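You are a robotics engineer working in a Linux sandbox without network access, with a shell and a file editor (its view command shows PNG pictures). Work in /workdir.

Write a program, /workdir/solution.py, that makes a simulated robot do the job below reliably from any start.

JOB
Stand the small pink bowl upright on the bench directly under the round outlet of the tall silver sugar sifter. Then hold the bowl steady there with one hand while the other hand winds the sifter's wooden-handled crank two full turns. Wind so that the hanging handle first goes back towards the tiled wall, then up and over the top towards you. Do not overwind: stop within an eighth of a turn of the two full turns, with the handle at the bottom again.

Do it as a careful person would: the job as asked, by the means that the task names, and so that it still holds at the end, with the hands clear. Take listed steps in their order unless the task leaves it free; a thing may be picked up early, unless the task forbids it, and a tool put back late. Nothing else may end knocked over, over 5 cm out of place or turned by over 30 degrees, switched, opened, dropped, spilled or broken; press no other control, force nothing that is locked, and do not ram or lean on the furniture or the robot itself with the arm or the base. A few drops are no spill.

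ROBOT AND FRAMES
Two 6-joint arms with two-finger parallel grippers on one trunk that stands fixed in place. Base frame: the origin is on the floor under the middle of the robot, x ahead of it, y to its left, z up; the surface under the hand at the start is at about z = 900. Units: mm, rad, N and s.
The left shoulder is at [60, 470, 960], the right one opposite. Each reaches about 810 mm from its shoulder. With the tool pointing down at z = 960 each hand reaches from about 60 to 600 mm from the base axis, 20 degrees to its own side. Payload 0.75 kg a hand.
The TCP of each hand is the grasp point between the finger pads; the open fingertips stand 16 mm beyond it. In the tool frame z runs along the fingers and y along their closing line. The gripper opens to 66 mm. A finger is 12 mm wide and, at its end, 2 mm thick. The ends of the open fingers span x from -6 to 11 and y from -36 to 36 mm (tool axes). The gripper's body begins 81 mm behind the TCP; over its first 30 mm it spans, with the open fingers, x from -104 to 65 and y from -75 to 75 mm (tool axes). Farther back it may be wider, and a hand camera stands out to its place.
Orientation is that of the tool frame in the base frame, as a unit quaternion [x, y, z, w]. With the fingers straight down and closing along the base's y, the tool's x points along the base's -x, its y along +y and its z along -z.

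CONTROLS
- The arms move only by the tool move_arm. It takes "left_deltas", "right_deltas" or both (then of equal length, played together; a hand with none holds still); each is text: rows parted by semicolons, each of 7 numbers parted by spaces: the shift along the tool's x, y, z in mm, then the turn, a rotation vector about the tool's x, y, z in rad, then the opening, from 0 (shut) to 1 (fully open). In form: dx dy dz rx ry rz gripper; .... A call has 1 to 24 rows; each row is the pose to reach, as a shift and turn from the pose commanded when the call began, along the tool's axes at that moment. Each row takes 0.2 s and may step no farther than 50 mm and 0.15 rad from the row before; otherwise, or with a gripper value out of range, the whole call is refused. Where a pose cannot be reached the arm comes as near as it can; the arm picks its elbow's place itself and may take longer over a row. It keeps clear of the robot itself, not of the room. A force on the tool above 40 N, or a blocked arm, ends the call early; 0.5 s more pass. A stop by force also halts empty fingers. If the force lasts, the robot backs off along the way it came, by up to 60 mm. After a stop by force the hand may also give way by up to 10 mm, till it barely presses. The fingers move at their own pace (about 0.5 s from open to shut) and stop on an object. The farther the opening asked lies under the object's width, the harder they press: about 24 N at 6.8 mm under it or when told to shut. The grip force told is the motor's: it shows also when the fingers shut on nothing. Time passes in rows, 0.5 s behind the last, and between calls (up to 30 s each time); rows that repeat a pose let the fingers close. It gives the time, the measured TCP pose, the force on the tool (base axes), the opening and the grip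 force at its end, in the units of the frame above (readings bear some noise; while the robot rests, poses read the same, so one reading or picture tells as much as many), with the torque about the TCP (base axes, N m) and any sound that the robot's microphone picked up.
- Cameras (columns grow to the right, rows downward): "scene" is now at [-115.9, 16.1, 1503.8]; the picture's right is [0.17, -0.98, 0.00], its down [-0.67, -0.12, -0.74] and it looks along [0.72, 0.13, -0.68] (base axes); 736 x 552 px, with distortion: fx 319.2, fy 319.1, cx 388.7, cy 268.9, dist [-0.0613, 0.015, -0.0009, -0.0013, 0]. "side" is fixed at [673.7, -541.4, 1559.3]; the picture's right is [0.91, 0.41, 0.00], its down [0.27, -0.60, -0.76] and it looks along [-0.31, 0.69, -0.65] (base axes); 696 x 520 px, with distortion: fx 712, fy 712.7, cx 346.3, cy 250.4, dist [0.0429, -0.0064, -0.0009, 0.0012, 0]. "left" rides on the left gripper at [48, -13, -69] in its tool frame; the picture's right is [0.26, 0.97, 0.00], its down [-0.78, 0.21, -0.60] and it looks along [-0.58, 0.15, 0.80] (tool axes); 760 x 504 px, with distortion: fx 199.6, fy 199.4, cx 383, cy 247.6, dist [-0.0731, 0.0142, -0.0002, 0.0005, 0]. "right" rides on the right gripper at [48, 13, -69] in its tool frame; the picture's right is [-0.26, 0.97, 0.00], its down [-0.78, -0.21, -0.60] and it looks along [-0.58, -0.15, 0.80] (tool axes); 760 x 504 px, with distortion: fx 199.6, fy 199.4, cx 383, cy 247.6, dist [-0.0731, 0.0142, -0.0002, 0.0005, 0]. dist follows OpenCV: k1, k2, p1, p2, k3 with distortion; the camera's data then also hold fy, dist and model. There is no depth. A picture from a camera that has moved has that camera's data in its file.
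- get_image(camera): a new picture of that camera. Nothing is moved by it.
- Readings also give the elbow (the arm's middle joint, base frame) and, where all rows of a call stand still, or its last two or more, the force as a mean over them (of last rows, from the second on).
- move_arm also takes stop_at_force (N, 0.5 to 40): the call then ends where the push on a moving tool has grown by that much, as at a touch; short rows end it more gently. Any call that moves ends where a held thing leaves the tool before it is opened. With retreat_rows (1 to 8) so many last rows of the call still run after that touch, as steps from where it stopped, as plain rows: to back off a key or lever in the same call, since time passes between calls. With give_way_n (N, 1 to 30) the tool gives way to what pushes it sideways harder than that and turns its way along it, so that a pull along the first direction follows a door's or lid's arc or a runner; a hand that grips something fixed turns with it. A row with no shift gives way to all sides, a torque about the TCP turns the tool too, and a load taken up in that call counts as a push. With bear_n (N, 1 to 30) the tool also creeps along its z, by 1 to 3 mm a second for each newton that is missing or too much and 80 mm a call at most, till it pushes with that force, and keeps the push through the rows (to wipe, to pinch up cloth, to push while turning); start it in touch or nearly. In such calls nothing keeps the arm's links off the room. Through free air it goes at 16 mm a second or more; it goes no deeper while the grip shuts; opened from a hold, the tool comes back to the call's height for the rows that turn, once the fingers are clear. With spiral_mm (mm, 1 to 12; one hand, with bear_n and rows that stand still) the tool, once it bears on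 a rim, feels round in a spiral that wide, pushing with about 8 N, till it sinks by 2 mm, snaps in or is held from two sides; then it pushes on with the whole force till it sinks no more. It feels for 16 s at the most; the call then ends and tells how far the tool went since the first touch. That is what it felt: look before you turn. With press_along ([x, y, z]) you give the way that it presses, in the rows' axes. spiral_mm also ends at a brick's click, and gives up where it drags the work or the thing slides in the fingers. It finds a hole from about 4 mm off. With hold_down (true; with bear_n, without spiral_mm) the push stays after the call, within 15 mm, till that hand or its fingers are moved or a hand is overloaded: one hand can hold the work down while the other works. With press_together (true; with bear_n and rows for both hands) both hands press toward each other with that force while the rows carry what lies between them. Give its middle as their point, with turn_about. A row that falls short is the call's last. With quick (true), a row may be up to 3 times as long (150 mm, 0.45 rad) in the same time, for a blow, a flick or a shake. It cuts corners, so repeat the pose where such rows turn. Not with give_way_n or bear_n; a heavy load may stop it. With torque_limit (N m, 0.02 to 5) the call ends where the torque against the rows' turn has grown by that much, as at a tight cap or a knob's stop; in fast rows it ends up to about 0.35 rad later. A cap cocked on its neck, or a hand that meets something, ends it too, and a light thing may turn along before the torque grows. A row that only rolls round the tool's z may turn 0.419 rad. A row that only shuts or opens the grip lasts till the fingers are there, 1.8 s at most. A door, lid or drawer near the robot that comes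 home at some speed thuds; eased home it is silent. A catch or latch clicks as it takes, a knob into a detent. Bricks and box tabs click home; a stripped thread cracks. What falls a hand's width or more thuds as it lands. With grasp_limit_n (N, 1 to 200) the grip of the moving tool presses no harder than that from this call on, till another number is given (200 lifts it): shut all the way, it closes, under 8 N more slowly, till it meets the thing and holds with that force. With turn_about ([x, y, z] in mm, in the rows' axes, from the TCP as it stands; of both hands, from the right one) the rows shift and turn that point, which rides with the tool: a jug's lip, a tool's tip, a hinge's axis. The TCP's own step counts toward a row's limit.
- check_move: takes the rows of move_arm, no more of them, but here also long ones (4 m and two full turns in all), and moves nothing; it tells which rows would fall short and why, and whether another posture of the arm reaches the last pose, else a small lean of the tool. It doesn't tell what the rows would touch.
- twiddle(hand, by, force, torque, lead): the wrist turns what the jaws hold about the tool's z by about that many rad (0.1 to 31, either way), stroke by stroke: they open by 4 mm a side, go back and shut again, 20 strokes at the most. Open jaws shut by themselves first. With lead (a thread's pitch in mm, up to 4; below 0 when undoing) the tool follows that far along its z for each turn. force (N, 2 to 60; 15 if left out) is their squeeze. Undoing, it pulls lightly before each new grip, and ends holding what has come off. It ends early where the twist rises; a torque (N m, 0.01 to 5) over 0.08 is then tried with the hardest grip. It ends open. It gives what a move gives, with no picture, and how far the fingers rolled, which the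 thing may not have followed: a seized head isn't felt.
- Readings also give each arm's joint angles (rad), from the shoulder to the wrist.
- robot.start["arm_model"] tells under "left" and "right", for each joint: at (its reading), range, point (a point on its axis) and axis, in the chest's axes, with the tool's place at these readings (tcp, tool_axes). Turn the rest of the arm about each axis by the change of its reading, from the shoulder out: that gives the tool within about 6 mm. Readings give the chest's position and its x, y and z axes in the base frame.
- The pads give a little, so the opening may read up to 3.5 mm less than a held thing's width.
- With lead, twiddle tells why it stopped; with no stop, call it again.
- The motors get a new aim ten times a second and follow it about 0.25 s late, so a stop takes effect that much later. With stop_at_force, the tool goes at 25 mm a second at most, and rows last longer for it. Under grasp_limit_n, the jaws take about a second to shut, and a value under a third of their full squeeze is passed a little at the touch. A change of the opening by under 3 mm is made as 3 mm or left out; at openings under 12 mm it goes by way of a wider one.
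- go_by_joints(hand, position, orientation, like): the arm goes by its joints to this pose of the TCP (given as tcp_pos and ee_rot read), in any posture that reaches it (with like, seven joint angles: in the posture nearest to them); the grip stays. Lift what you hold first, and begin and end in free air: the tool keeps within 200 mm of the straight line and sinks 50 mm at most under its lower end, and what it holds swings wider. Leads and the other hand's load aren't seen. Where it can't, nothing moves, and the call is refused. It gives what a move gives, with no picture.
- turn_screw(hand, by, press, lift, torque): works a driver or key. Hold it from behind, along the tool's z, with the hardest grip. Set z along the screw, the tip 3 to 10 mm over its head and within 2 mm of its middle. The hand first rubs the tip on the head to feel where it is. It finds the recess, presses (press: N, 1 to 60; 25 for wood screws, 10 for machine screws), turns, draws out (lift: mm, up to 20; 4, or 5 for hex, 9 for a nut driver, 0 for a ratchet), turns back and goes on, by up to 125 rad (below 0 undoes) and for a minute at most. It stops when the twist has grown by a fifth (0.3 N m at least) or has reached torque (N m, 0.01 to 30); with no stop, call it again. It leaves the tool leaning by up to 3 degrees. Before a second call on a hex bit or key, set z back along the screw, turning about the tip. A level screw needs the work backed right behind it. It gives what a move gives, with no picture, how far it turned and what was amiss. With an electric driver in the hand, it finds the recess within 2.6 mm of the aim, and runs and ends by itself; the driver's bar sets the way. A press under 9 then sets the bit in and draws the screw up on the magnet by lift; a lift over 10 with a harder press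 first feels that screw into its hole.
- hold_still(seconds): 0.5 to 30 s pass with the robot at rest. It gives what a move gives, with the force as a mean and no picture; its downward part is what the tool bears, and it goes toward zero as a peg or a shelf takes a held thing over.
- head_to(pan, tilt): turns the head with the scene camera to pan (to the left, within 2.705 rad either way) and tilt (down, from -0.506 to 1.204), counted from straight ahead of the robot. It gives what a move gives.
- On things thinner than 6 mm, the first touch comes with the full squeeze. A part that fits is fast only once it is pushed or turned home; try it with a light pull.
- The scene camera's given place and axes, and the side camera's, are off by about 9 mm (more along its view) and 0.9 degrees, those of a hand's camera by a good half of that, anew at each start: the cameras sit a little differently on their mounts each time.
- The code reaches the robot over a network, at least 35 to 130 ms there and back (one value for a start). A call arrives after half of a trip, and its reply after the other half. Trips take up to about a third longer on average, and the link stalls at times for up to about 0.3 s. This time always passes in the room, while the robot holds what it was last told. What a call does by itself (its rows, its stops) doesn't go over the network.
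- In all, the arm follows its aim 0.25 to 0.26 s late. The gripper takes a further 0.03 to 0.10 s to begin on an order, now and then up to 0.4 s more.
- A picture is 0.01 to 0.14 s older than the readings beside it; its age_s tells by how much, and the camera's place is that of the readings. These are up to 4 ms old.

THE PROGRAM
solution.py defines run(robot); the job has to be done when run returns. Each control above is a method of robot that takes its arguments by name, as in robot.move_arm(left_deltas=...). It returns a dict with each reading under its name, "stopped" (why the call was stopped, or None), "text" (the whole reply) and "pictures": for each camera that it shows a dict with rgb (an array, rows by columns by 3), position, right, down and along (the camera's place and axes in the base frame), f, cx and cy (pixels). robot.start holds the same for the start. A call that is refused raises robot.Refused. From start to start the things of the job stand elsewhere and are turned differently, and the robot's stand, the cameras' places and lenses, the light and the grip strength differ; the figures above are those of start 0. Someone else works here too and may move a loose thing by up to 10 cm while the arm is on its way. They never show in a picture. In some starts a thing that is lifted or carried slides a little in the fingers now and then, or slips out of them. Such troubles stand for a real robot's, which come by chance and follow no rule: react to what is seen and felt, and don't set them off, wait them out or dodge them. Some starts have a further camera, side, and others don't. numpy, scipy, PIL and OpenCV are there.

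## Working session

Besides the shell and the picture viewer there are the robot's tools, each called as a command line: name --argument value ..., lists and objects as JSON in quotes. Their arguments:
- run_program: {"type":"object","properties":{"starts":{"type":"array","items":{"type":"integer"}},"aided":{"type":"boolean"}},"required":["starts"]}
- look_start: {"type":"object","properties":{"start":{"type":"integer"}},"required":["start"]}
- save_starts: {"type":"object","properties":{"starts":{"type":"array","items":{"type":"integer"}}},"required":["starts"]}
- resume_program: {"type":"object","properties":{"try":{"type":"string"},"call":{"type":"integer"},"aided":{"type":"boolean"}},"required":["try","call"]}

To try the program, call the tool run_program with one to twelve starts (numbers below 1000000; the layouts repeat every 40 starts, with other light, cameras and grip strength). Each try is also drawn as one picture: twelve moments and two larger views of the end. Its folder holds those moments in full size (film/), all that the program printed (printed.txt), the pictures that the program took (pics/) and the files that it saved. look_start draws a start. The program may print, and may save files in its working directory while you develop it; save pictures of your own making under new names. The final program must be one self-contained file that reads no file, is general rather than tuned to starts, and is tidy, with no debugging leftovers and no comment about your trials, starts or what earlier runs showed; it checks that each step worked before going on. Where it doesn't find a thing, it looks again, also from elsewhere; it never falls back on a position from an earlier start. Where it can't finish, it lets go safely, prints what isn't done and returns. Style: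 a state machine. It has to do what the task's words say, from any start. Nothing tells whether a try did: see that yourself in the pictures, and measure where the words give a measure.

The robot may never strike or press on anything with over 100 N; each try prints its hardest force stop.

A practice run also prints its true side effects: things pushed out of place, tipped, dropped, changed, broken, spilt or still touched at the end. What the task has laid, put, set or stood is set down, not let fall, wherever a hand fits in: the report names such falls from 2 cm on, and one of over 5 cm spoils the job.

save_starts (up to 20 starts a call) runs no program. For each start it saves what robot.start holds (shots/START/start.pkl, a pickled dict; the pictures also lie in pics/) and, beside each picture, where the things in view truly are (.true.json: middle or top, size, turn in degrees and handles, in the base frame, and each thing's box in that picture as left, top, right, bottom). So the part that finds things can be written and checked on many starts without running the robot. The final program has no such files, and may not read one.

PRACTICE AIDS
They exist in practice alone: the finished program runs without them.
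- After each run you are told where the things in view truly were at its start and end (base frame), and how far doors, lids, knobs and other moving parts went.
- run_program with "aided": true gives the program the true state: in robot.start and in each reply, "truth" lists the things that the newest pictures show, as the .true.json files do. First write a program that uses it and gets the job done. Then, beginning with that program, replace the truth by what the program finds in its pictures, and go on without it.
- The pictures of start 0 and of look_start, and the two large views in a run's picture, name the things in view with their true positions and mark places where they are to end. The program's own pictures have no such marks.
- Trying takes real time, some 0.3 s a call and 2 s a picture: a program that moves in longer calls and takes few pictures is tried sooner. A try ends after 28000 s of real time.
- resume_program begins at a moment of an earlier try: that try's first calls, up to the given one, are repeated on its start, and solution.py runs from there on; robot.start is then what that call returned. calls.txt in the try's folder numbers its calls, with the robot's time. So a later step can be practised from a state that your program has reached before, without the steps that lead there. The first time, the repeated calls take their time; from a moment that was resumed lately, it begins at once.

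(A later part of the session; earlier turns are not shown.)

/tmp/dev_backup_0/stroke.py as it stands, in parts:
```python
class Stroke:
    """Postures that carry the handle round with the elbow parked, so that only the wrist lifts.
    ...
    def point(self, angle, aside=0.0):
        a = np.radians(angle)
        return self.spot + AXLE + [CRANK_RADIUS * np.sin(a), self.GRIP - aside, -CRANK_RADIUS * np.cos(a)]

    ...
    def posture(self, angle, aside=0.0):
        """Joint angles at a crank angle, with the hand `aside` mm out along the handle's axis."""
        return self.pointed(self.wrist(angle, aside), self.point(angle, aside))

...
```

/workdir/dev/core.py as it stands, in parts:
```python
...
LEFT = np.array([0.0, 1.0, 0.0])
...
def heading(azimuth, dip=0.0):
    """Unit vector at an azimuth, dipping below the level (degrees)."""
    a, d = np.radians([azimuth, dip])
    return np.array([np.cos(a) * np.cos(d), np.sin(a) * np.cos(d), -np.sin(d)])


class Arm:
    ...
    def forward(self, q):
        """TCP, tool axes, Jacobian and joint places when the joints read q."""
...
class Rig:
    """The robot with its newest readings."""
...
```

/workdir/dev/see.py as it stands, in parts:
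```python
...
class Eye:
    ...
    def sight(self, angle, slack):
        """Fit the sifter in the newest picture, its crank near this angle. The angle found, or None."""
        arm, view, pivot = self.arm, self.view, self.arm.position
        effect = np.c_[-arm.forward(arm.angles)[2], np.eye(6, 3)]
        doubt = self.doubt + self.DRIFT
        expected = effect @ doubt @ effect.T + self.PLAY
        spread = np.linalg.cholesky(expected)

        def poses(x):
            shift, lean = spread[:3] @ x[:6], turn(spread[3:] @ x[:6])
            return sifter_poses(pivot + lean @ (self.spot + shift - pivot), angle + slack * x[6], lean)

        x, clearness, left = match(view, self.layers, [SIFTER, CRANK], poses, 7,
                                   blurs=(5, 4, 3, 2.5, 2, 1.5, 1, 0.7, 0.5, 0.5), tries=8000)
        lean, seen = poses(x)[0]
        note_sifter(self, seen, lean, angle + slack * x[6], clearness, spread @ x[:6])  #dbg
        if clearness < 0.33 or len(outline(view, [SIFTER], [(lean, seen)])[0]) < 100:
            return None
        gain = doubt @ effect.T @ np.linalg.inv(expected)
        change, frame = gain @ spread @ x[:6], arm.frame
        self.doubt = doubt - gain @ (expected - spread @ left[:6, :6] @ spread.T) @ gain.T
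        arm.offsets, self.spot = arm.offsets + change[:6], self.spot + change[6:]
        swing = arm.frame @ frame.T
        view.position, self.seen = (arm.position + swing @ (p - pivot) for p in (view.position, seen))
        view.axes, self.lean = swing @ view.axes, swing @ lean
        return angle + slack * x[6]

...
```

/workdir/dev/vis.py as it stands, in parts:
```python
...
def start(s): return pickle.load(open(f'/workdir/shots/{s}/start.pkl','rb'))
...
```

```bash
cd /workdir; sed -i 's/if clearness < 0.33 or len(outline(view, \[SIFTER\], \[(lean, seen)\])\[0\]) < 100:/if clearness < 0.33:/' dev/see.py; export OMP_NUM_THREADS=1; (python dev/replay.py 017_start11 left > /tmp/r1.txt 2>&1 &) ; python dev/replay.py 017_start9 left | cut -c1-200; python dev/replay.py 016_start0 left | cut -c1-200; sleep 1; cut -c1-200 /tmp/r1.txt
```

```text
  13 z [-0.2  6.7  6.8] [-0.3  1.   0.5] clear 0.48 n 444 ang err   0.5 crank 0.34 off [ 0.1  0.1 -0.  -1.  -0.4  0.1] spot [ 4.9 12.7  2.9] res [-1.6  0.2 -1.4] [ 0.2  0.4 -0.2] 1.1s
  15 z [0. 0. 0.] [0. 0. 0.] clear 0.00 n   0 ang err   0.0 crank 0.00 off [ 0.1  0.1 -0.  -1.  -0.4  0.1] spot [ 4.9 12.7  2.9] res [-1.6  0.2 -1.4] [ 0.2  0.4 -0.2] 0.0s
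  17 z [0. 0. 0.] [0. 0. 0.] clear 0.00 n   0 ang err   0.0 crank 0.00 off [ 0.1  0.1 -0.  -1.  -0.4  0.1] spot [ 4.9 12.7  2.9] res [-1.6  0.2 -1.4] [ 0.2  0.4 -0.2] 0.0s
  20 z [0. 0. 0.] [0. 0. 0.] clear 0.00 n   0 ang err   0.0 crank 0.00 off [ 0.1  0.1 -0.  -1.  -0.4  0.1] spot [ 4.9 12.7  2.9] res [-1.6  0.2 -1.4] [ 0.2  0.4 -0.2] 0.0s
  25 z [0. 0. 0.] [0. 0. 0.] clear 0.00 n   0 ang err   0.0 crank 0.00 off [ 0.1  0.1 -0.  -1.  -0.4  0.1] spot [ 4.9 12.7  2.9] res [-1.6  0.2 -1.4] [ 0.2  0.4 -0.2] 0.0s
  28 z [0. 0. 0.] [0. 0. 0.] clear 0.00 n   0 ang err   0.0 crank 0.00 off [ 0.1  0.1 -0.  -1.  -0.4  0.1] spot [ 4.9 12.7  2.9] res [-1.6  0.2 -1.4] [ 0.2  0.4 -0.2] 0.0s
  31 z [0. 0. 0.] [0. 0. 0.] clear 0.00 n   0 ang err   0.0 crank 0.00 off [ 0.1  0.1 -0.  -1.  -0.4  0.1] spot [ 4.9 12.7  2.9] res [-1.6  0.2 -1.4] [ 0.2  0.4 -0.2] 0.0s
  35 z [0. 0. 0.] [0. 0. 0.] clear 0.00 n   0 ang err   0.0 crank 0.00 off [ 0.1  0.1 -0.  -1.  -0.4  0.1] spot [ 4.9 12.7  2.9] res [-1.6  0.2 -1.4] [ 0.2  0.4 -0.2] 0.0s
  39 z [-0.2 -3.5 -3.6] [ 0.3  0.7 -0.3] clear 0.59 n 169 ang err   0.5 crank 0.44 off [-0.2 -0.2  0.4 -1.3 -1.   0.3] spot [ 5.4 11.9  2. ] res [-0.5 -1.  -2. ] [ 0.1  0.3 -0.2] 0.5s
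  41 z [ 2.6 -3.  -5.4] [-0.2 -0.7  0.1] clear 0.75 n  98 ang err   0.5 crank 0.10 off [-0.1 -0.7  1.  -1.  -0.9 -0. ] spot [ 3.6 11.3 -1.7] res [ 2.1 -1.3 -0.9] [-0.1 -0.5  0. ] 0.5s
  44 z [ 0.9 -5.2 -1.2] [-1.7  0.4  0.8] clear 0.63 n  55 ang err  -0.4 crank 0.10 off [-0.2 -0.7  1.3 -1.1 -1.  -0.8] spot [ 3.4  9.1 -3.6] res [ 0.5 -2.4 -0.3] [-1.1  0.2  0.3] 0.4s
  47 z [ 3.4 -2.7 -1.3] [ 0.3 -0.2  0. ] clear 0.74 n  78 ang err   1.5 crank 0.10 off [-0.1 -0.9  1.5 -1.  -1.1 -0.7] spot [ 3.6  7.2 -4.4] res [ 1.8 -1.  -0.4] [ 0.2 -0.1 -0. ] 0.7s
  50 z [-1.9 -0.5  1.9] [ 1.1 -0.6  0.1] clear 0.58 n 180 ang err   0.0 crank 0.38 off [-0.1 -0.6  1.3 -0.3 -1.3 -1. ] spot [ 2.9  5.6 -4.2] res [-0.3  0.7  0.5] [ 0.7 -0.4  0.1] 0.6s
  52 z [-2.  -1.3  1.3] [ 0.8 -0.8  0.7] clear 0.56 n 228 ang err   1.1 crank 0.43 off [-0.2 -0.5  1.3  0.7 -1.4 -1.8] spot [ 2.1  4.1 -4.8] res [-0.4 -0.2  0.1] [ 0.6 -0.5  0.5] 0.5s
  56 z [-1.   1.4  0.3] [ 0.1 -0.4 -0.1] clear 0.57 n 228 ang err   1.0 crank 0.43 off [-0.2 -0.5  1.3  0.8 -1.4 -1.8] spot [ 1.5  4.5 -5.2] res [-0.6  0.9  0.1] [ 0.  -0.3 -0.1] 0.5s
  60 z [ 0.2 -0.7 -0.8] [ 0.7  0.  -0.2] clear 0.53 n 330 ang err  -0.2 crank 0.24 off [-0.1 -0.5  1.3  0.9 -1.5 -1.6] spot [ 1.6  3.9 -4.9] res [-0.   0.4 -1.1] [ 0.4  0.  -0.1] 0.7s
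  63 z [-0.5  0.3  1.2] [ 0.4  0.  -0.1] clear 0.57 n 272 ang err   0.5 crank 0.45 off [-0.1 -0.4  1.3  1.  -1.5 -1.6] spot [ 1.6  3.8 -4.8] res [-0.6  0.6  0.5] [ 0.3  0.1 -0. ] 0.8s
  66 z [-1.1 -0.1  0.6] [-0.2 -0.3  0.1] clear 0.59 n 229 ang err   1.5 crank 0.34 off [-0.2 -0.4  1.3  1.  -1.5 -1.7] spot [ 1.3  3.9 -5. ] res [-0.5 -0.1  0.3] [-0.1 -0.3  0.1] 0.5s
  71 z [-1.1 -2.  -0.7] [ 0.3 -0.4  0.8] clear 0.54 n 234 ang err   0.8 crank 0.42 off [-0.2 -0.4  1.3  1.4 -1.5 -2.2] spot [ 1.   3.3 -5.2] res [ 0.2 -1.3 -0.7] [ 0.2 -0.4  0.7] 0.7s
  73 z [-0.9  0.4 -0. ] [0.  0.  0.1] clear 0.52 n 233 ang err   0.8 crank 0.35 off [-0.3 -0.4  1.3  1.5 -1.6 -2.2] spot [ 0.9  3.4 -5.3] res [-0.6  0.3  0. ] [ 0.  -0.   0.1] 0.7s
  76 z [0.  0.5 0.3] [ 0.1 -0.1  0. ] clear 0.58 n 228 ang err   1.0 crank 0.44 off [-0.2 -0.4  1.3  1.5 -1.6 -2.2] spot [ 0.9  3.4 -5.2] res [0.  0.4 0.1] [ 0.1 -0.1  0. ] 0.5s
  78 z [-0.   0.2  0.5] [0.1 0.1 0. ] clear 0.59 n 227 ang err   1.0 crank 0.43 off [-0.2 -0.4  1.3  1.5 -1.6 -2.2] spot [ 0.9  3.4 -5.2] res [-0.1  0.2  0.3] [0.1 0.1 0. ] 0.5s
 178 z [ 1.4 -0.2 -0.8] [ 0.3  0.4 -0.2] clear 0.56 n 306 ang err  -0.1 crank 0.42 off [-0.2 -0.4  1.3  1.5 -1.6 -2.1] spot [ 1.2  3.3 -4.9] res [ 0.4 -0.  -0.8] [ 0.2  0.3 -0.1] 0.7s
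  13 z [-11.2 -10.2  11.4] [ 1.8 -2.1 -2.7] clear 0.50 n 440 ang err   1.1 crank 0.33 off [-1.   0.2  0.1  1.4  0.6  1.8] spot [-0.3  5.   2.6] res [-1.5  0.2 -0.9] [ 0.3  0.2 -0.2] 1.1s
  15 z [0. 0. 0.] [0. 0. 0.] clear 0.00 n   0 ang err   0.0 crank 0.00 off [-1.   0.2  0.1  1.4  0.6  1.8] spot [-0.3  5.   2.6] res [-1.5  0.2 -0.9] [ 0.3  0.2 -0.2] 0.0s
  17 z [0. 0. 0.] [0. 0. 0.] clear 0.00 n   0 ang err   0.0 crank 0.00 off [-1.   0.2  0.1  1.4  0.6  1.8] spot [-0.3  5.   2.6] res [-1.5  0.2 -0.9] [ 0.3  0.2 -0.2] 0.0s
  20 z [0. 0. 0.] [0. 0. 0.] clear 0.00 n   0 ang err   0.0 crank 0.00 off [-1.   0.2  0.1  1.4  0.6  1.8] spot [-0.3  5.   2.6] res [-1.5  0.2 -0.9] [ 0.3  0.2 -0.2] 0.0s
  26 z [ 1.  -0.9 -1.7] [ 0.2  0.5 -0.2] clear 0.53 n 407 ang err   0.5 crank 0.37 off [-1.1  0.1  0.1  1.2  0.5  1.9] spot [0.9 4.7 3.2] res [-0.9 -0.5 -2. ] [ 0.1  0.3 -0.2] 0.9s
  28 z [0. 0. 0.] [0. 0. 0.] clear 0.00 n   0 ang err   0.0 crank 0.00 off [-1.1  0.1  0.1  1.2  0.5  1.9] spot [0.9 4.7 3.2] res [-0.9 -0.5 -2. ] [ 0.1  0.3 -0.2] 0.0s
  30 z [0. 0. 0.] [0. 0. 0.] clear 0.00 n   0 ang err   0.0 crank 0.00 off [-1.1  0.1  0.1  1.2  0.5  1.9] spot [0.9 4.7 3.2] res [-0.9 -0.5 -2. ] [ 0.1  0.3 -0.2] 0.0s
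  33 z [0. 0. 0.] [0. 0. 0.] clear 0.00 n   0 ang err   0.0 crank 0.00 off [-1.1  0.1  0.1  1.2  0.5  1.9] spot [0.9 4.7 3.2] res [-0.9 -0.5 -2. ] [ 0.1  0.3 -0.2] 0.0s
  38 z [0. 0. 0.] [0. 0. 0.] clear 0.00 n   0 ang err   0.0 crank 0.00 off [-1.1  0.1  0.1  1.2  0.5  1.9] spot [0.9 4.7 3.2] res [-0.9 -0.5 -2. ] [ 0.1  0.3 -0.2] 0.0s
  40 z [0. 0. 0.] [0. 0. 0.] clear 0.00 n   0 ang err   0.0 crank 0.00 off [-1.1  0.1  0.1  1.2  0.5  1.9] spot [0.9 4.7 3.2] res [-0.9 -0.5 -2. ] [ 0.1  0.3 -0.2] 0.0s
  42 z [0. 0. 0.] [0. 0. 0.] clear 0.00 n   3 ang err   0.0 crank 0.00 off [-1.1  0.1  0.1  1.2  0.5  1.9] spot [0.9 4.7 3.2] res [-0.9 -0.5 -2. ] [ 0.1  0.3 -0.2] 0.0s
  45 z [0. 0. 0.] [0. 0. 0.] clear 0.00 n   3 ang err   0.0 crank 0.00 off [-1.1  0.1  0.1  1.2  0.5  1.9] spot [0.9 4.7 3.2] res [-0.9 -0.5 -2. ] [ 0.1  0.3 -0.2] 0.0s
  49 z [ 0.4  0.7 -6.3] [ 1.1 -0.5 -0.5] clear 0.59 n 129 ang err   0.3 crank 0.32 off [-1.3 -0.6  0.6  2.1  0.3  1.5] spot [-0.2  7.3  2. ] res [ 0.6  0.  -2.1] [ 0.5 -0.3 -0.3] 0.6s
  51 z [ 3.7 -0.2 -3.2] [-0.6  0.2 -0.6] clear 0.69 n  90 ang err  -0.6 crank 0.10 off [-1.1 -1.   0.9  1.5  0.6  2.1] spot [-0.4  8.5  1.2] res [ 1.4 -2.2 -1.7] [-0.4  0.2 -0.5] 0.4s
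  54 z [0. 0. 0.] [0. 0. 0.] clear 0.00 n   4 ang err   0.0 crank 0.00 off [-1.1 -1.   0.9  1.5  0.6  2.1] spot [-0.4  8.5  1.2] res [ 1.4 -2.2 -1.7] [-0.4  0.2 -0.5] 0.0s
  58 z [0. 0. 0.] [0. 0. 0.] clear 0.00 n  10 ang err   0.0 crank 0.00 off [-1.1 -1.   0.9  1.5  0.6  2.1] spot [-0.4  8.5  1.2] res [ 1.4 -2.2 -1.7] [-0.4  0.2 -0.5] 0.0s
  60 z [-2.1 -8.  -2. ] [ 0.5 -0.1  0.9] clear 0.55 n 155 ang err   0.4 crank 0.36 off [-1.6 -0.8  1.   2.8 -0.1  0.5] spot [ 0.7  4.8 -0.4] res [ 0.4 -2.2 -1. ] [ 0.2 -0.3  0.5] 0.5s
  62 z [-0.2 -3.4  1.2] [ 0.9 -0.5  0.8] clear 0.53 n 222 ang err   1.3 crank 0.42 off [-1.8 -0.6  0.8  3.9 -0.3 -0.6] spot [ 1.7  2.6 -0.4] res [ 0.7 -1.  -0.1] [ 0.6 -0.4  0.5] 0.5s
  65 z [-0.6 -1.8 -0.1] [ 0.3 -0.6  0.7] clear 0.58 n 216 ang err   1.3 crank 0.38 off [-1.9 -0.6  0.8  4.6 -0.4 -1.2] spot [ 1.5  1.8 -0.8] res [ 0.5 -0.9 -0.4] [ 0.2 -0.5  0.5] 0.5s
  71 z [-0.6 -0.9  0.2] [ 0.  -0.3  0.4] clear 0.62 n 194 ang err   0.4 crank 0.10 off [-2.  -0.6  0.8  4.8 -0.4 -1.5] spot [ 1.3  1.5 -1.1] res [ 0.1 -0.5 -0. ] [ 0.  -0.3  0.3] 0.5s
  74 z [ 0.6 -1.1 -0.8] [ 0.2 -0.3  0.5] clear 0.59 n 234 ang err   0.5 crank 0.43 off [-1.9 -0.6  0.9  5.  -0.5 -1.7] spot [ 1.   0.8 -1.6] res [ 1.2 -0.3 -0.6] [ 0.2 -0.2  0.4] 0.7s
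  77 z [ 0.6 -1.8 -0.1] [0.3 0.  0.5] clear 0.58 n 300 ang err   0.1 crank 0.45 off [-1.9 -0.6  0.9  5.2 -0.6 -1.9] spot [ 0.9 -0.  -1.3] res [ 1.1 -0.5 -0.4] [ 0.3 -0.   0.4] 0.7s
  80 z [ 0.  -1.   0.5] [ 0.5 -0.1  0.4] clear 0.57 n 262 ang err   0.8 crank 0.41 off [-2.  -0.6  0.8  5.5 -0.6 -2.1] spot [ 1.  -0.5 -1.1] res [ 0.5 -0.2 -0.1] [ 0.4 -0.1  0.4] 0.6s
  82 z [-0.5 -0.1 -0.1] [-0.1 -0.5  0.4] clear 0.61 n 222 ang err   1.7 crank 0.32 off [-2.  -0.6  0.9  5.7 -0.6 -2.3] spot [ 0.7 -0.4 -1.3] res [ 0.2 -0.3 -0.3] [-0.1 -0.4  0.3] 0.5s
  89 z [-0.9 -1.8 -0.1] [-0.1 -0.4  1.1] clear 0.54 n 226 ang err   0.9 crank 0.37 off [-2.1 -0.6  0.9  6.  -0.5 -2.9] spot [ 0.7 -0.6 -1.5] res [ 0.5 -1.5 -0.3] [-0.  -0.4  0.9] 0.5s
  92 z [-0.5 -0.5  0.3] [ 0.5 -0.2  0.4] clear 0.57 n 224 ang err   1.4 crank 0.39 off [-2.2 -0.6  0.8  6.3 -0.6 -3.1] spot [ 0.7 -0.8 -1.5] res [-0. -0. -0.] [ 0.4 -0.1  0.3] 0.5s
  95 z [ 0.5  1.5 -0.7] [-0.3 -0.1 -0.1] clear 0.65 n 198 ang err   1.4 crank 0.33 off [-2.1 -0.6  0.9  6.2 -0.6 -3. ] spot [ 0.6 -0.6 -1.5] res [ 0.2  0.8 -0.3] [-0.3 -0.1 -0.1] 0.5s
 100 z [-0.6 -1.1  0. ] [ 0.1 -0.4  0.6] clear 0.58 n 222 ang err   1.1 crank 0.34 off [-2.2 -0.6  0.9  6.4 -0.6 -3.3] spot [ 0.5 -0.8 -1.6] res [ 0.2 -0.8 -0.2] [ 0.1 -0.4  0.5] 0.5s
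 104 z [ 0.3  0.  -0.2] [0.3 0.1 0. ] clear 0.59 n 269 ang err   0.4 crank 0.43 off [-2.2 -0.6  0.9  6.5 -0.6 -3.3] spot [ 0.6 -0.9 -1.5] res [ 0.1  0.3 -0.3] [0.2 0.1 0. ] 0.7s
 106 z [ 1.1  0.5 -0.2] [ 0.2  0.2 -0.1] clear 0.59 n 314 ang err   0.3 crank 0.44 off [-2.1 -0.6  0.9  6.5 -0.7 -3.3] spot [ 0.7 -0.7 -1.5] res [ 0.3  0.5 -0.4] [ 0.2  0.2 -0.1] 0.7s
 109 z [ 0.2 -0.1  0.4] [0.2 0.  0.2] clear 0.58 n 267 ang err   0.9 crank 0.40 off [-2.1 -0.6  0.9  6.5 -0.7 -3.3] spot [ 0.7 -0.9 -1.4] res [0.2 0.1 0.1] [0.2 0.1 0.1] 0.6s
 111 z [-0.2 -0.7  0.1] [-0.  -0.3  0.4] clear 0.59 n 227 ang err   1.2 crank 0.35 off [-2.2 -0.6  0.9  6.6 -0.7 -3.4] spot [ 0.7 -1.  -1.6] res [ 0.3 -0.6 -0.2] [ 0.  -0.3  0.3] 0.5s
 117 z [ 0.3 -0.1  0.6] [ 0.5  0.1 -0.1] clear 0.53 n 233 ang err   0.9 crank 0.40 off [-2.2 -0.6  0.9  6.7 -0.7 -3.3] spot [ 0.8 -1.1 -1.5] res [0.  0.3 0.3] [ 0.4  0.2 -0.1] 0.6s
 120 z [-0.5 -1.6 -0.3] [ 0.  -0.2  0.6] clear 0.54 n 230 ang err   1.0 crank 0.42 off [-2.2 -0.6  0.9  6.8 -0.7 -3.5] spot [ 0.8 -1.3 -1.6] res [ 0.3 -1.1 -0.4] [ 0.1 -0.2  0.5] 0.7s
 126 z [ 0.4  0.8 -0.5] [-0.1 -0.3  0.3] clear 0.58 n 215 ang err   1.1 crank 0.27 off [-2.1 -0.6  0.9  6.8 -0.7 -3.5] spot [ 0.5 -1.4 -1.8] res [ 0.5  0.4 -0.3] [-0.1 -0.3  0.3] 0.4s
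 132 z [-0.  -0.5 -0.3] [-0.  -0.2  0.5] clear 0.61 n 223 ang err   0.8 crank 0.40 off [-2.1 -0.6  0.9  6.9 -0.7 -3.6] spot [ 0.4 -1.6 -2. ] res [ 0.4 -0.5 -0.3] [ 0.  -0.2  0.4] 0.5s
 218 z [ 0.3  0.6 -0.2] [ 0.3  0.2 -0.1] clear 0.59 n 268 ang err   0.5 crank 0.45 off [-2.1 -0.6  0.9  6.9 -0.8 -3.6] spot [ 0.6 -1.5 -1.9] res [-0.1  0.6 -0.3] [ 0.2  0.2 -0.1] 0.7s
  12 z [-0.8 -0.4  9.2] [-2.8  3.1  1.7] clear 0.48 n 526 ang err   0.7 crank 0.34 off [-0.1  0.1  0.2 -3.3 -0.6 -0.9] spot [5.4 7.6 5.6] res [-2.1  0.5 -2.3] [ 0.2  0.6 -0. ] 1.9s
  14 z [0. 0. 0.] [0. 0. 0.] clear 0.00 n   0 ang err   0.0 crank 0.00 off [-0.1  0.1  0.2 -3.3 -0.6 -0.9] spot [5.4 7.6 5.6] res [-2.1  0.5 -2.3] [ 0.2  0.6 -0. ] 0.0s
  16 z [0. 0. 0.] [0. 0. 0.] clear 0.00 n   0 ang err   0.0 crank 0.00 off [-0.1  0.1  0.2 -3.3 -0.6 -0.9] spot [5.4 7.6 5.6] res [-2.1  0.5 -2.3] [ 0.2  0.6 -0. ] 0.0s
  20 z [0. 0. 0.] [0. 0. 0.] clear 0.00 n   0 ang err   0.0 crank 0.00 off [-0.1  0.1  0.2 -3.3 -0.6 -0.9] spot [5.4 7.6 5.6] res [-2.1  0.5 -2.3] [ 0.2  0.6 -0. ] 0.0s
  22 z [0. 0. 0.] [0. 0. 0.] clear 0.00 n   0 ang err   0.0 crank 0.00 off [-0.1  0.1  0.2 -3.3 -0.6 -0.9] spot [5.4 7.6 5.6] res [-2.1  0.5 -2.3] [ 0.2  0.6 -0. ] 0.0s
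  27 z [0. 0. 0.] [0. 0. 0.] clear 0.00 n   0 ang err   0.0 crank 0.00 off [-0.1  0.1  0.2 -3.3 -0.6 -0.9] spot [5.4 7.6 5.6] res [-2.1  0.5 -2.3] [ 0.2  0.6 -0. ] 0.0s
  33 z [0. 0. 0.] [0. 0. 0.] clear 0.00 n   0 ang err   0.0 crank 0.00 off [-0.1  0.1  0.2 -3.3 -0.6 -0.9] spot [5.4 7.6 5.6] res [-2.1  0.5 -2.3] [ 0.2  0.6 -0. ] 0.0s
  35 z [0. 0. 0.] [0. 0. 0.] clear 0.00 n   0 ang err   0.0 crank 0.00 off [-0.1  0.1  0.2 -3.3 -0.6 -0.9] spot [5.4 7.6 5.6] res [-2.1  0.5 -2.3] [ 0.2  0.6 -0. ] 0.0s
  37 z [0. 0. 0.] [0. 0. 0.] clear 0.00 n   0 ang err   0.0 crank 0.00 off [-0.1  0.1  0.2 -3.3 -0.6 -0.9] spot [5.4 7.6 5.6] res [-2.1  0.5 -2.3] [ 0.2  0.6 -0. ] 0.0s
  43 z [0. 0. 0.] [0. 0. 0.] clear 0.00 n   0 ang err   0.0 crank 0.00 off [-0.1  0.1  0.2 -3.3 -0.6 -0.9] spot [5.4 7.6 5.6] res [-2.1  0.5 -2.3] [ 0.2  0.6 -0. ] 0.0s
  48 z [ 4.   4.7 -4.8] [-0.5 -0.3  0.3] clear 0.62 n 158 ang err  -1.2 crank 0.44 off [ 0.3 -0.5  0.3 -2.7  0.2 -1.5] spot [ 4.  10.7  4.4] res [ 0.5 -0.2 -1.8] [-0.3  0.1 -0.1] 0.5s
  50 z [-0.1 -2.9 -3.1] [-0.  -0.2  0.5] clear 0.65 n 121 ang err  -0.5 crank 0.45 off [ 0.3 -0.7  0.7 -2.2  0.1 -2.2] spot [2.7 9.2 2.6] res [ 0.6 -0.4 -0.7] [-0.  -0.2  0.3] 0.9s
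  52 z [ 1.7 -1.8 -1.6] [-0.5 -0.2  0.3] clear 0.76 n 103 ang err   0.4 crank 0.10 off [ 0.3 -0.8  0.8 -2.1  0.1 -2.4] spot [2.4 8.4 1.4] res [ 1.3 -0.8 -0.4] [-0.3 -0.2  0.1] 0.8s
  60 z [-1.5 -2.6 -0.9] [ 0.3 -0.7  0.7] clear 0.74 n 117 ang err   0.1 crank 0.49 off [ 0.2 -0.8  0.9 -1.3 -0.1 -3.2] spot [1.3 6.5 0.2] res [0.  0.1 0.5] [ 0.2 -0.5  0.5] 0.8s
  62 z [ 0.1 -0.1  0.4] [-0.  -0.2  0.2] clear 0.62 n 228 ang err  -0.1 crank 0.46 off [ 0.2 -0.7  0.9 -1.1 -0.1 -3.4] spot [1.2 6.3 0. ] res [0.3 0.  0.2] [-0.  -0.2  0.1] 1.2s
  65 z [-0.9 -1.5  0.5] [-0.2 -0.3  0.4] clear 0.51 n 242 ang err   0.4 crank 0.38 off [ 0.2 -0.7  1.  -0.9 -0.1 -3.7] spot [ 1.1  5.9 -0.5] res [-0.1 -0.9  0.3] [-0.1 -0.3  0.2] 1.0s
  69 z [ 0.4 -0.7  0.3] [-0.2 -0.2  0.4] clear 0.52 n 239 ang err   0.1 crank 0.40 off [ 0.1 -0.7  1.  -0.7 -0.1 -4. ] spot [ 1.1  5.8 -0.6] res [ 0.7 -0.6  0.2] [-0.1 -0.2  0.3] 0.7s
  74 z [-0.9 -3.2 -0. ] [ 0.6 -0.3  1.2] clear 0.51 n 238 ang err   0.1 crank 0.40 off [-0.  -0.6  0.9 -0.1 -0.2 -4.8] spot [ 1.2  4.7 -0.7] res [ 0.5 -1.5 -0.4] [ 0.5 -0.3  0.9] 0.6s
  76 z [-0.4 -1.8 -0.5] [ 0.2 -0.6  0.9] clear 0.53 n 236 ang err   0.6 crank 0.40 off [-0.1 -0.7  0.9  0.4 -0.2 -5.3] spot [ 0.9  4.3 -1. ] res [ 0.8 -1.  -0.6] [ 0.2 -0.5  0.7] 0.6s
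```

```bash
cd /workdir; cat > /tmp/t1.py <<'EOF'
exec(open('/workdir/dev/vis.py').read()); exec(open('/workdir/dev/stroke.py').read())
class Fake:
    def __init__(s,st): s.start=st
rig=Rig(Fake(start(0))); arm=rig.right
for xy in ((590,20),(590,120),(640,70),(640,120),(640,-130)):
    S=Stroke(arm,np.array([*xy,900.])); print(xy,'elbow %.2f far %.0f'%(S.elbow,S.far))
    for a in range(-168,193,18):
        q=S.posture(a); p,R=arm.forward(q)[:2]; t=heading(0,-a)
        print('  %4d'%a,np.round(q*100),'tangent in tool',np.round(R.T@t*100),'axis in tool',np.round(R.T@LEFT*100),'short',np.round(R.T@(S.point(a)-p)))
EOF
python /tmp/t1.py
```

```text
(590, 20) elbow 1.13 far 105
  -168 [ 62.  34. 113.  18.  47. 167.] tangent in tool [ 47. -62. -62.] axis in tool [80. -0. 61.] short [0. 0. 0.]
  -150 [ 60.  31. 113.  34.  64. 166.] tangent in tool [ 25. -92. -29.] axis in tool [76.  0. 65.] short [0. 0. 0.]
  -132 [ 60.  31. 113.  39.  79. 174.] tangent in tool [ -7. -99.   8.] axis in tool [75.  0. 67.] short [0. 0. 0.]
  -114 [ 60.  32. 113.  40.  89. 183.] tangent in tool [-35. -84.  42.] axis in tool [76.  0. 65.] short [0. 0. 0.]
   -96 [ 60.  35. 113.  40.  96. 190.] tangent in tool [-53. -53.  66.] axis in tool [78. -0. 62.] short [0. 0. 0.]
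   -78 [ 60.  39. 113.  40.  99. 193.] tangent in tool [-59. -17.  79.] axis in tool [80.  0. 60.] short [0. 0. 0.]
   -60 [ 59.  43. 113.  40.  98. 192.] tangent in tool [-57.  16.  80.] axis in tool [81.  0. 58.] short [0. 0. 0.]
   -42 [ 58.  48. 113.  40.  92. 188.] tangent in tool [-52.  43.  74.] axis in tool [82. -0. 57.] short [0. 0. 0.]
   -24 [ 57.  52. 113.  40.  82. 182.] tangent in tool [-45.  63.  64.] axis in tool [82.  0. 57.] short [0. 0. 0.]
    -6 [ 56.  55. 113.  36.  69. 175.] tangent in tool [-37.  76.  54.] axis in tool [83. -0. 56.] short [0. 0. 0.]
    12 [ 57.  58. 113.  24.  53. 176.] tangent in tool [-28.  84.  46.] axis in tool [85. -0. 53.] short [0. 0. 0.]
    30 [ 58.  60. 113.   8.  35. 181.] tangent in tool [-21.  90.  37.] axis in tool [87.  0. 50.] short [0. 0. 0.]
    48 [ 57.  63. 113.   1.  17. 178.] tangent in tool [-16.  95.  27.] axis in tool [86. -0. 51.] short [0. 0. 0.]
    66 [ 56.  65. 113.  -0.  -3. 168.] tangent in tool [-11.  98.  17.] axis in tool [85.  0. 52.] short [0. 0. 0.]
    84 [ 56.  67. 113.  -2. -22. 159.] tangent in tool [-5. 99.  9.] axis in tool [85. -0. 53.] short [-0.  0.  0.]
   102 [ 54.  68. 113. -13. -41. 158.] tangent in tool [  0. 100.  -0.] axis in tool [83.  0. 55.] short [-0.  0.  0.]
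   120 [ 52.  69. 113. -30. -59. 162.] tangent in tool [  7.  99. -10.] axis in tool [80.  0. 61.] short [-0. -0.  0.]
   138 [ 50.  70. 113. -39. -79. 155.] tangent in tool [ 13.  98. -16.] axis in tool [76. -0. 65.] short [-0. -0.  0.]
   156 [  50.   72.  113.  -40. -100.  140.] tangent in tool [ 18.  96. -21.] axis in tool [77. -0. 64.] short [-0. -0.  0.]
   174 [  51.   75.  113.  -40. -119.  124.] tangent in tool [ 22.  93. -29.] axis in tool [79.  0. 62.] short [ 0. -0.  0.]
   192 [  52.   79.  113.  -40. -137.  111.] tangent in tool [ 28.  88. -39.] axis in tool [82.  0. 58.] short [ 0. -0.  0.]
(590, 120) elbow 0.55 far 105
  -168 [ 69.  69.  55.  38.  73. 163.] tangent in tool [ 55. -69. -47.] axis in tool [64.  0. 76.] short [-0. -0. -0.]
  -150 [ 69.  67.  55.  40.  88. 179.] tangent in tool [ 21. -96. -18.] axis in tool [64. -0. 77.] short [0. 0. 0.]
  -132 [ 70.  67.  55.  40. 100. 194.] tangent in tool [-17. -98.  14.] axis in tool [66.  0. 75.] short [0. 0. 0.]
  -114 [ 71.  68.  55.  40. 110. 205.] tangent in tool [-46. -77.  44.] axis in tool [69. -0. 72.] short [0. 0. 0.]
   -96 [ 72.  71.  55.  40. 116. 212.] tangent in tool [-62. -44.  65.] axis in tool [72.  0. 69.] short [0. 0. 0.]
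   -78 [ 71.  74.  55.  40. 119. 215.] tangent in tool [-66.  -8.  74.] axis in tool [75. -0. 66.] short [0. 0. 0.]
   -60 [ 71.  78.  55.  40. 117. 214.] tangent in tool [-63.  24.  74.] axis in tool [76.  0. 65.] short [0. 0. 0.]
   -42 [ 69.  82.  55.  40. 112. 209.] tangent in tool [-56.  50.  66.] axis in tool [76. -0. 65.] short [0. 0. 0.]
   -24 [ 68.  86.  55.  40. 103. 202.] tangent in tool [-48.  69.  55.] axis in tool [75.  0. 66.] short [0. 0. 0.]
    -6 [ 66.  89.  55.  40.  92. 191.] tangent in tool [-39.  81.  43.] axis in tool [74. -0. 67.] short [0. 0. 0.]
    12 [ 65.  91.  55.  39.  77. 179.] tangent in tool [-31.  89.  34.] axis in tool [73. -0. 68.] short [0. 0. 0.]
    30 [ 65.  93.  55.  31.  61. 171.] tangent in tool [-24.  93.  27.] axis in tool [75. -0. 67.] short [0. 0. 0.]
    48 [ 67.  95.  55.  14.  43. 172.] tangent in tool [-18.  96.  22.] axis in tool [78. -0. 63.] short [-0. -0. -0.]
    66 [ 67.  96.  55.   3.  24. 169.] tangent in tool [-12.  98.  15.] axis in tool [79.  0. 62.] short [-0. -0. -0.]
    84 [ 67.  98.  55.   0.   5. 157.] tangent in tool [-6. 99.  8.] axis in tool [79. -0. 62.] short [-0. -0. -0.]
   102 [ 67.  99.  55.  -1. -15. 144.] tangent in tool [ -1. 100.   1.] axis in tool [79. -0. 61.] short [ 0. -0. -0.]
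   120 [ 67. 101.  55.  -7. -34. 137.] tangent in tool [  4. 100.  -6.] axis in tool [80. -0. 60.] short [-0.  0. -0.]
   138 [ 66. 102.  55. -24. -53. 138.] tangent in tool [ 10.  99. -13.] axis in tool [78.  0. 62.] short [-0.  0. -0.]
   156 [ 64. 104.  55. -37. -71. 135.] tangent in tool [ 16.  97. -19.] axis in tool [76.  0. 65.] short [-0.  0. -0.]
   174 [ 65. 106.  55. -40. -89. 123.] tangent in tool [ 22.  94. -27.] axis in tool [77. -0. 63.] short [ 0. -0.  0.]
   192 [  66.  109.   55.  -40. -105.  110.] tangent in tool [ 28.  88. -38.] axis in tool [80.  0. 60.] short [ 0. -0.  0.]
(640, 70) elbow 0.30 far 104
  -168 [ 57.  82.  30.  40.  87. 160.] tangent in tool [ 54. -68. -50.] axis in tool [68.  0. 73.] short [0. 0. 0.]
  -150 [ 58.  80.  30.  40. 102. 176.] tangent in tool [ 22. -95. -21.] axis in tool [68.  0. 73.] short [0. 0. 0.]
  -132 [ 59.  79.  30.  40. 115. 190.] tangent in tool [-13. -98.  13.] axis in tool [70. -0. 71.] short [0. 0. 0.]
  -114 [ 60.  80.  30.  40. 125. 200.] tangent in tool [-42. -79.  44.] axis in tool [73.  0. 69.] short [0. 0. 0.]
   -96 [ 60.  83.  30.  40. 132. 207.] tangent in tool [-58. -48.  66.] axis in tool [75.  0. 66.] short [0. 0. 0.]
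   -78 [ 60.  86.  30.  40. 134. 209.] tangent in tool [-63. -12.  77.] axis in tool [78.  0. 63.] short [0. 0. 0.]
   -60 [ 59.  91.  30.  40. 133. 208.] tangent in tool [-61.  21.  77.] axis in tool [79.  0. 62.] short [0. 0. 0.]
   -42 [ 58.  95.  30.  40. 127. 203.] tangent in tool [-55.  47.  69.] axis in tool [78. -0. 62.] short [0. 0. 0.]
   -24 [ 57.  98.  30.  40. 117. 196.] tangent in tool [-48.  66.  58.] axis in tool [77.  0. 63.] short [0. 0. 0.]
    -6 [ 55. 102.  30.  40. 105. 186.] tangent in tool [-40.  79.  47.] axis in tool [76. -0. 65.] short [0. 0. 0.]
    12 [ 54. 104.  30.  40.  90. 173.] tangent in tool [-33.  87.  38.] axis in tool [75. -0. 66.] short [0. 0. 0.]
    30 [ 54. 106.  30.  38.  73. 160.] tangent in tool [-26.  92.  30.] axis in tool [76. -0. 65.] short [0. 0. 1.]
    48 [ 56. 108.  30.  26.  55. 157.] tangent in tool [-18.  95.  24.] axis in tool [79.  0. 61.] short [0. 1. 1.]
    66 [ 58. 109.  30.   8.  36. 161.] tangent in tool [-12.  98.  17.] axis in tool [83. -0. 56.] short [0. 1. 2.]
    84 [ 58. 111.  30.   1.  16. 156.] tangent in tool [-6. 99.  9.] axis in tool [84. -0. 55.] short [-0.  0.  2.]
   102 [ 58. 112.  30.  -0.  -4. 145.] tangent in tool [ -1. 100.   1.] axis in tool [84.  0. 54.] short [-0.  0.  3.]
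   120 [ 58. 114.  30.  -2. -23. 136.] tangent in tool [  5. 100.  -8.] axis in tool [85. -0. 52.] short [ 0. -0.  3.]
   138 [ 58. 116.  30. -14. -42. 136.] tangent in tool [ 10.  98. -17.] axis in tool [86.  0. 52.] short [ 0. -1.  2.]
   156 [ 57. 117.  30. -32. -61. 141.] tangent in tool [ 16.  96. -24.] axis in tool [83. -0. 56.] short [ 0. -1.  1.]
   174 [ 56. 118.  31. -39. -80. 135.] tangent in tool [ 23.  92. -32.] axis in tool [82. -0. 57.] short [ 0. -0.  1.]
   192 [ 56. 118.  36. -40. -99. 124.] tangent in tool [ 29.  85. -43.] axis in tool [83. -0. 56.] short [ 0. -0.  0.]
(640, 120) elbow 0.30 far 104
  -168 [ 66.  87.  30.  34.  64. 149.] tangent in tool [ 64. -50. -58.] axis in tool [67.  0. 74.] short [-0.  2.  4.]
  -150 [ 66.  85.  30.  39.  80. 161.] tangent in tool [ 38. -87. -32.] axis in tool [64. -0. 77.] short [0. 1. 1.]
  -132 [ 66.  84.  30.  40.  94. 178.] tangent in tool [  -0. -100.    0.] axis in tool [64.  0. 77.] short [0. 0. 0.]
  -114 [ 67.  85.  30.  40. 105. 191.] tangent in tool [-35. -88.  31.] axis in tool [66.  0. 75.] short [0. 0. 0.]
   -96 [ 67.  87.  30.  40. 112. 200.] tangent in tool [-58. -60.  55.] axis in tool [69.  0. 73.] short [0. 0. 0.]
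   -78 [ 67.  90.  30.  40. 115. 203.] tangent in tool [-68. -26.  69.] axis in tool [71. -0. 71.] short [0. 0. 0.]
   -60 [ 66.  94.  30.  40. 113. 202.] tangent in tool [-69.   7.  72.] axis in tool [72.  0. 69.] short [0. 0. 0.]
   -42 [ 65.  98.  30.  40. 107. 197.] tangent in tool [-65.  33.  68.] axis in tool [72. -0. 69.] short [0. 0. 0.]
   -24 [ 64. 102.  30.  40.  96. 188.] tangent in tool [-59.  52.  61.] axis in tool [72.  0. 70.] short [0. 0. 0.]
    -6 [ 63. 106.  30.  40.  83. 176.] tangent in tool [-53.  66.  54.] axis in tool [71. -0. 70.] short [0. 1. 1.]
    12 [ 62. 109.  30.  36.  67. 165.] tangent in tool [-46.  75.  48.] axis in tool [73.  0. 69.] short [0. 2. 3.]
    30 [ 63. 111.  30.  21.  51. 163.] tangent in tool [-37.  82.  44.] axis in tool [77. -0. 64.] short [0. 4. 8.]
    48 [ 64. 113.  30.   7.  34. 164.] tangent in tool [-28.  88.  37.] axis in tool [80. -0. 60.] short [ 0.  5. 15.]
    66 [ 63. 113.  30.   1.  20. 160.] tangent in tool [-20.  94.  27.] axis in tool [81.  0. 59.] short [ 0.  4. 22.]
    84 [ 63. 114.  30.   0.   7. 152.] tangent in tool [-11.  98.  15.] axis in tool [81.  0. 59.] short [-0.  3. 28.]
   102 [ 63. 113.  30.  -0.  -5. 144.] tangent in tool [ -1. 100.   2.] axis in tool [82. -0. 58.] short [ 0.  0. 31.]
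   120 [ 64. 113.  30.  -1. -15. 136.] tangent in tool [  9.  99. -13.] axis in tool [82.  0. 57.] short [ 0. -2. 29.]
   138 [ 65. 113.  30.  -4. -28. 131.] tangent in tool [ 18.  95. -26.] axis in tool [83. -0. 56.] short [ 1. -4. 23.]
   156 [ 65. 114.  30. -13. -42. 130.] tangent in tool [ 26.  89. -38.] axis in tool [83.  0. 56.] short [ 1. -4. 16.]
   174 [ 65. 116.  30. -28. -58. 133.] tangent in tool [ 33.  82. -46.] axis in tool [81. -0. 59.] short [ 1. -4.  9.]
   192 [ 64. 118.  30. -38. -74. 129.] tangent in tool [ 41.  74. -53.] axis in tool [79. -0. 61.] short [ 1. -2.  4.]
(640, -130) elbow 1.26 far 104
  -168 [ 36.  23. 126.  20.  49. 155.] tangent in tool [ 33. -61. -72.] axis in tool [91. -0. 41.] short [-0. -0. -0.]
  -150 [ 34.  20. 126.  36.  67. 148.] tangent in tool [ 20. -90. -37.] axis in tool [88.  0. 48.] short [-0. -0. -0.]
  -132 [ 32.  19. 126.  40.  83. 153.] tangent in tool [  -2. -100.    3.] axis in tool [86. -0. 51.] short [-0. -0. -0.]
  -114 [ 32.  21. 126.  40.  94. 159.] tangent in tool [-24. -88.  41.] axis in tool [86. -0. 51.] short [-0. -0. -0.]
   -96 [ 32.  24. 126.  40. 102. 164.] tangent in tool [-40. -60.  70.] axis in tool [87. -0. 49.] short [0. 0. 0.]
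   -78 [ 32.  28. 126.  40. 105. 166.] tangent in tool [-47. -25.  85.] axis in tool [88.  0. 48.] short [0. 0. 0.]
   -60 [ 31.  33. 126.  40. 102. 165.] tangent in tool [-47.   9.  88.] axis in tool [88. -0. 47.] short [0. 0. 0.]
   -42 [ 31.  38. 126.  40.  96. 162.] tangent in tool [-43.  36.  83.] axis in tool [89.  0. 46.] short [0. 0. 0.]
   -24 [ 31.  42. 126.  40.  85. 157.] tangent in tool [-37.  57.  73.] axis in tool [89. -0. 45.] short [-0. -0. -0.]
    -6 [ 31.  46. 126.  37.  70. 153.] tangent in tool [-30.  72.  63.] axis in tool [91. -0. 42.] short [-0. -0. -0.]
    12 [ 34.  49. 126.  23.  52. 160.] tangent in tool [-21.  82.  54.] axis in tool [93. -0. 36.] short [0. 0. 0.]
    30 [ 35.  52. 126.   7.  33. 170.] tangent in tool [-14.  89.  43.] axis in tool [95.  0. 32.] short [0. 0. 0.]
    48 [ 35.  54. 126.   0.  13. 170.] tangent in tool [-11.  94.  32.] axis in tool [95.  0. 32.] short [0. 0. 0.]
    66 [ 34.  57. 126.  -0.  -7. 164.] tangent in tool [-7. 98. 21.] axis in tool [94.  0. 33.] short [0. 0. 0.]
    84 [ 33.  59. 126.  -4. -28. 161.] tangent in tool [ -3. 100.   9.] axis in tool [94. -0. 34.] short [ 0. -0. -0.]
   102 [ 32.  60. 126. -18. -47. 167.] tangent in tool [  1. 100.  -3.] axis in tool [92. -0. 38.] short [-0.  0.  0.]
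   120 [ 28.  61. 126. -35. -66. 175.] tangent in tool [  8.  99. -15.] axis in tool [89. -0. 46.] short [ 0.  0. -0.]
   138 [ 26.  64. 126. -40. -89. 168.] tangent in tool [ 13.  97. -22.] axis in tool [86. -0. 50.] short [ 0.  0. -0.]
   156 [  26.   66.  126.  -40. -111.  156.] tangent in tool [ 17.  94. -29.] axis in tool [86. -0. 52.] short [-0. -0.  0.]
   174 [  26.   70.  126.  -40. -132.  144.] tangent in tool [ 22.  90. -37.] axis in tool [86. -0. 51.] short [-0. -0.  0.]
   192 [  27.   73.  126.  -40. -152.  132.] tangent in tool [ 26.  84. -47.] axis in tool [87. -0. 49.] short [ 0. -0.  0.]
```

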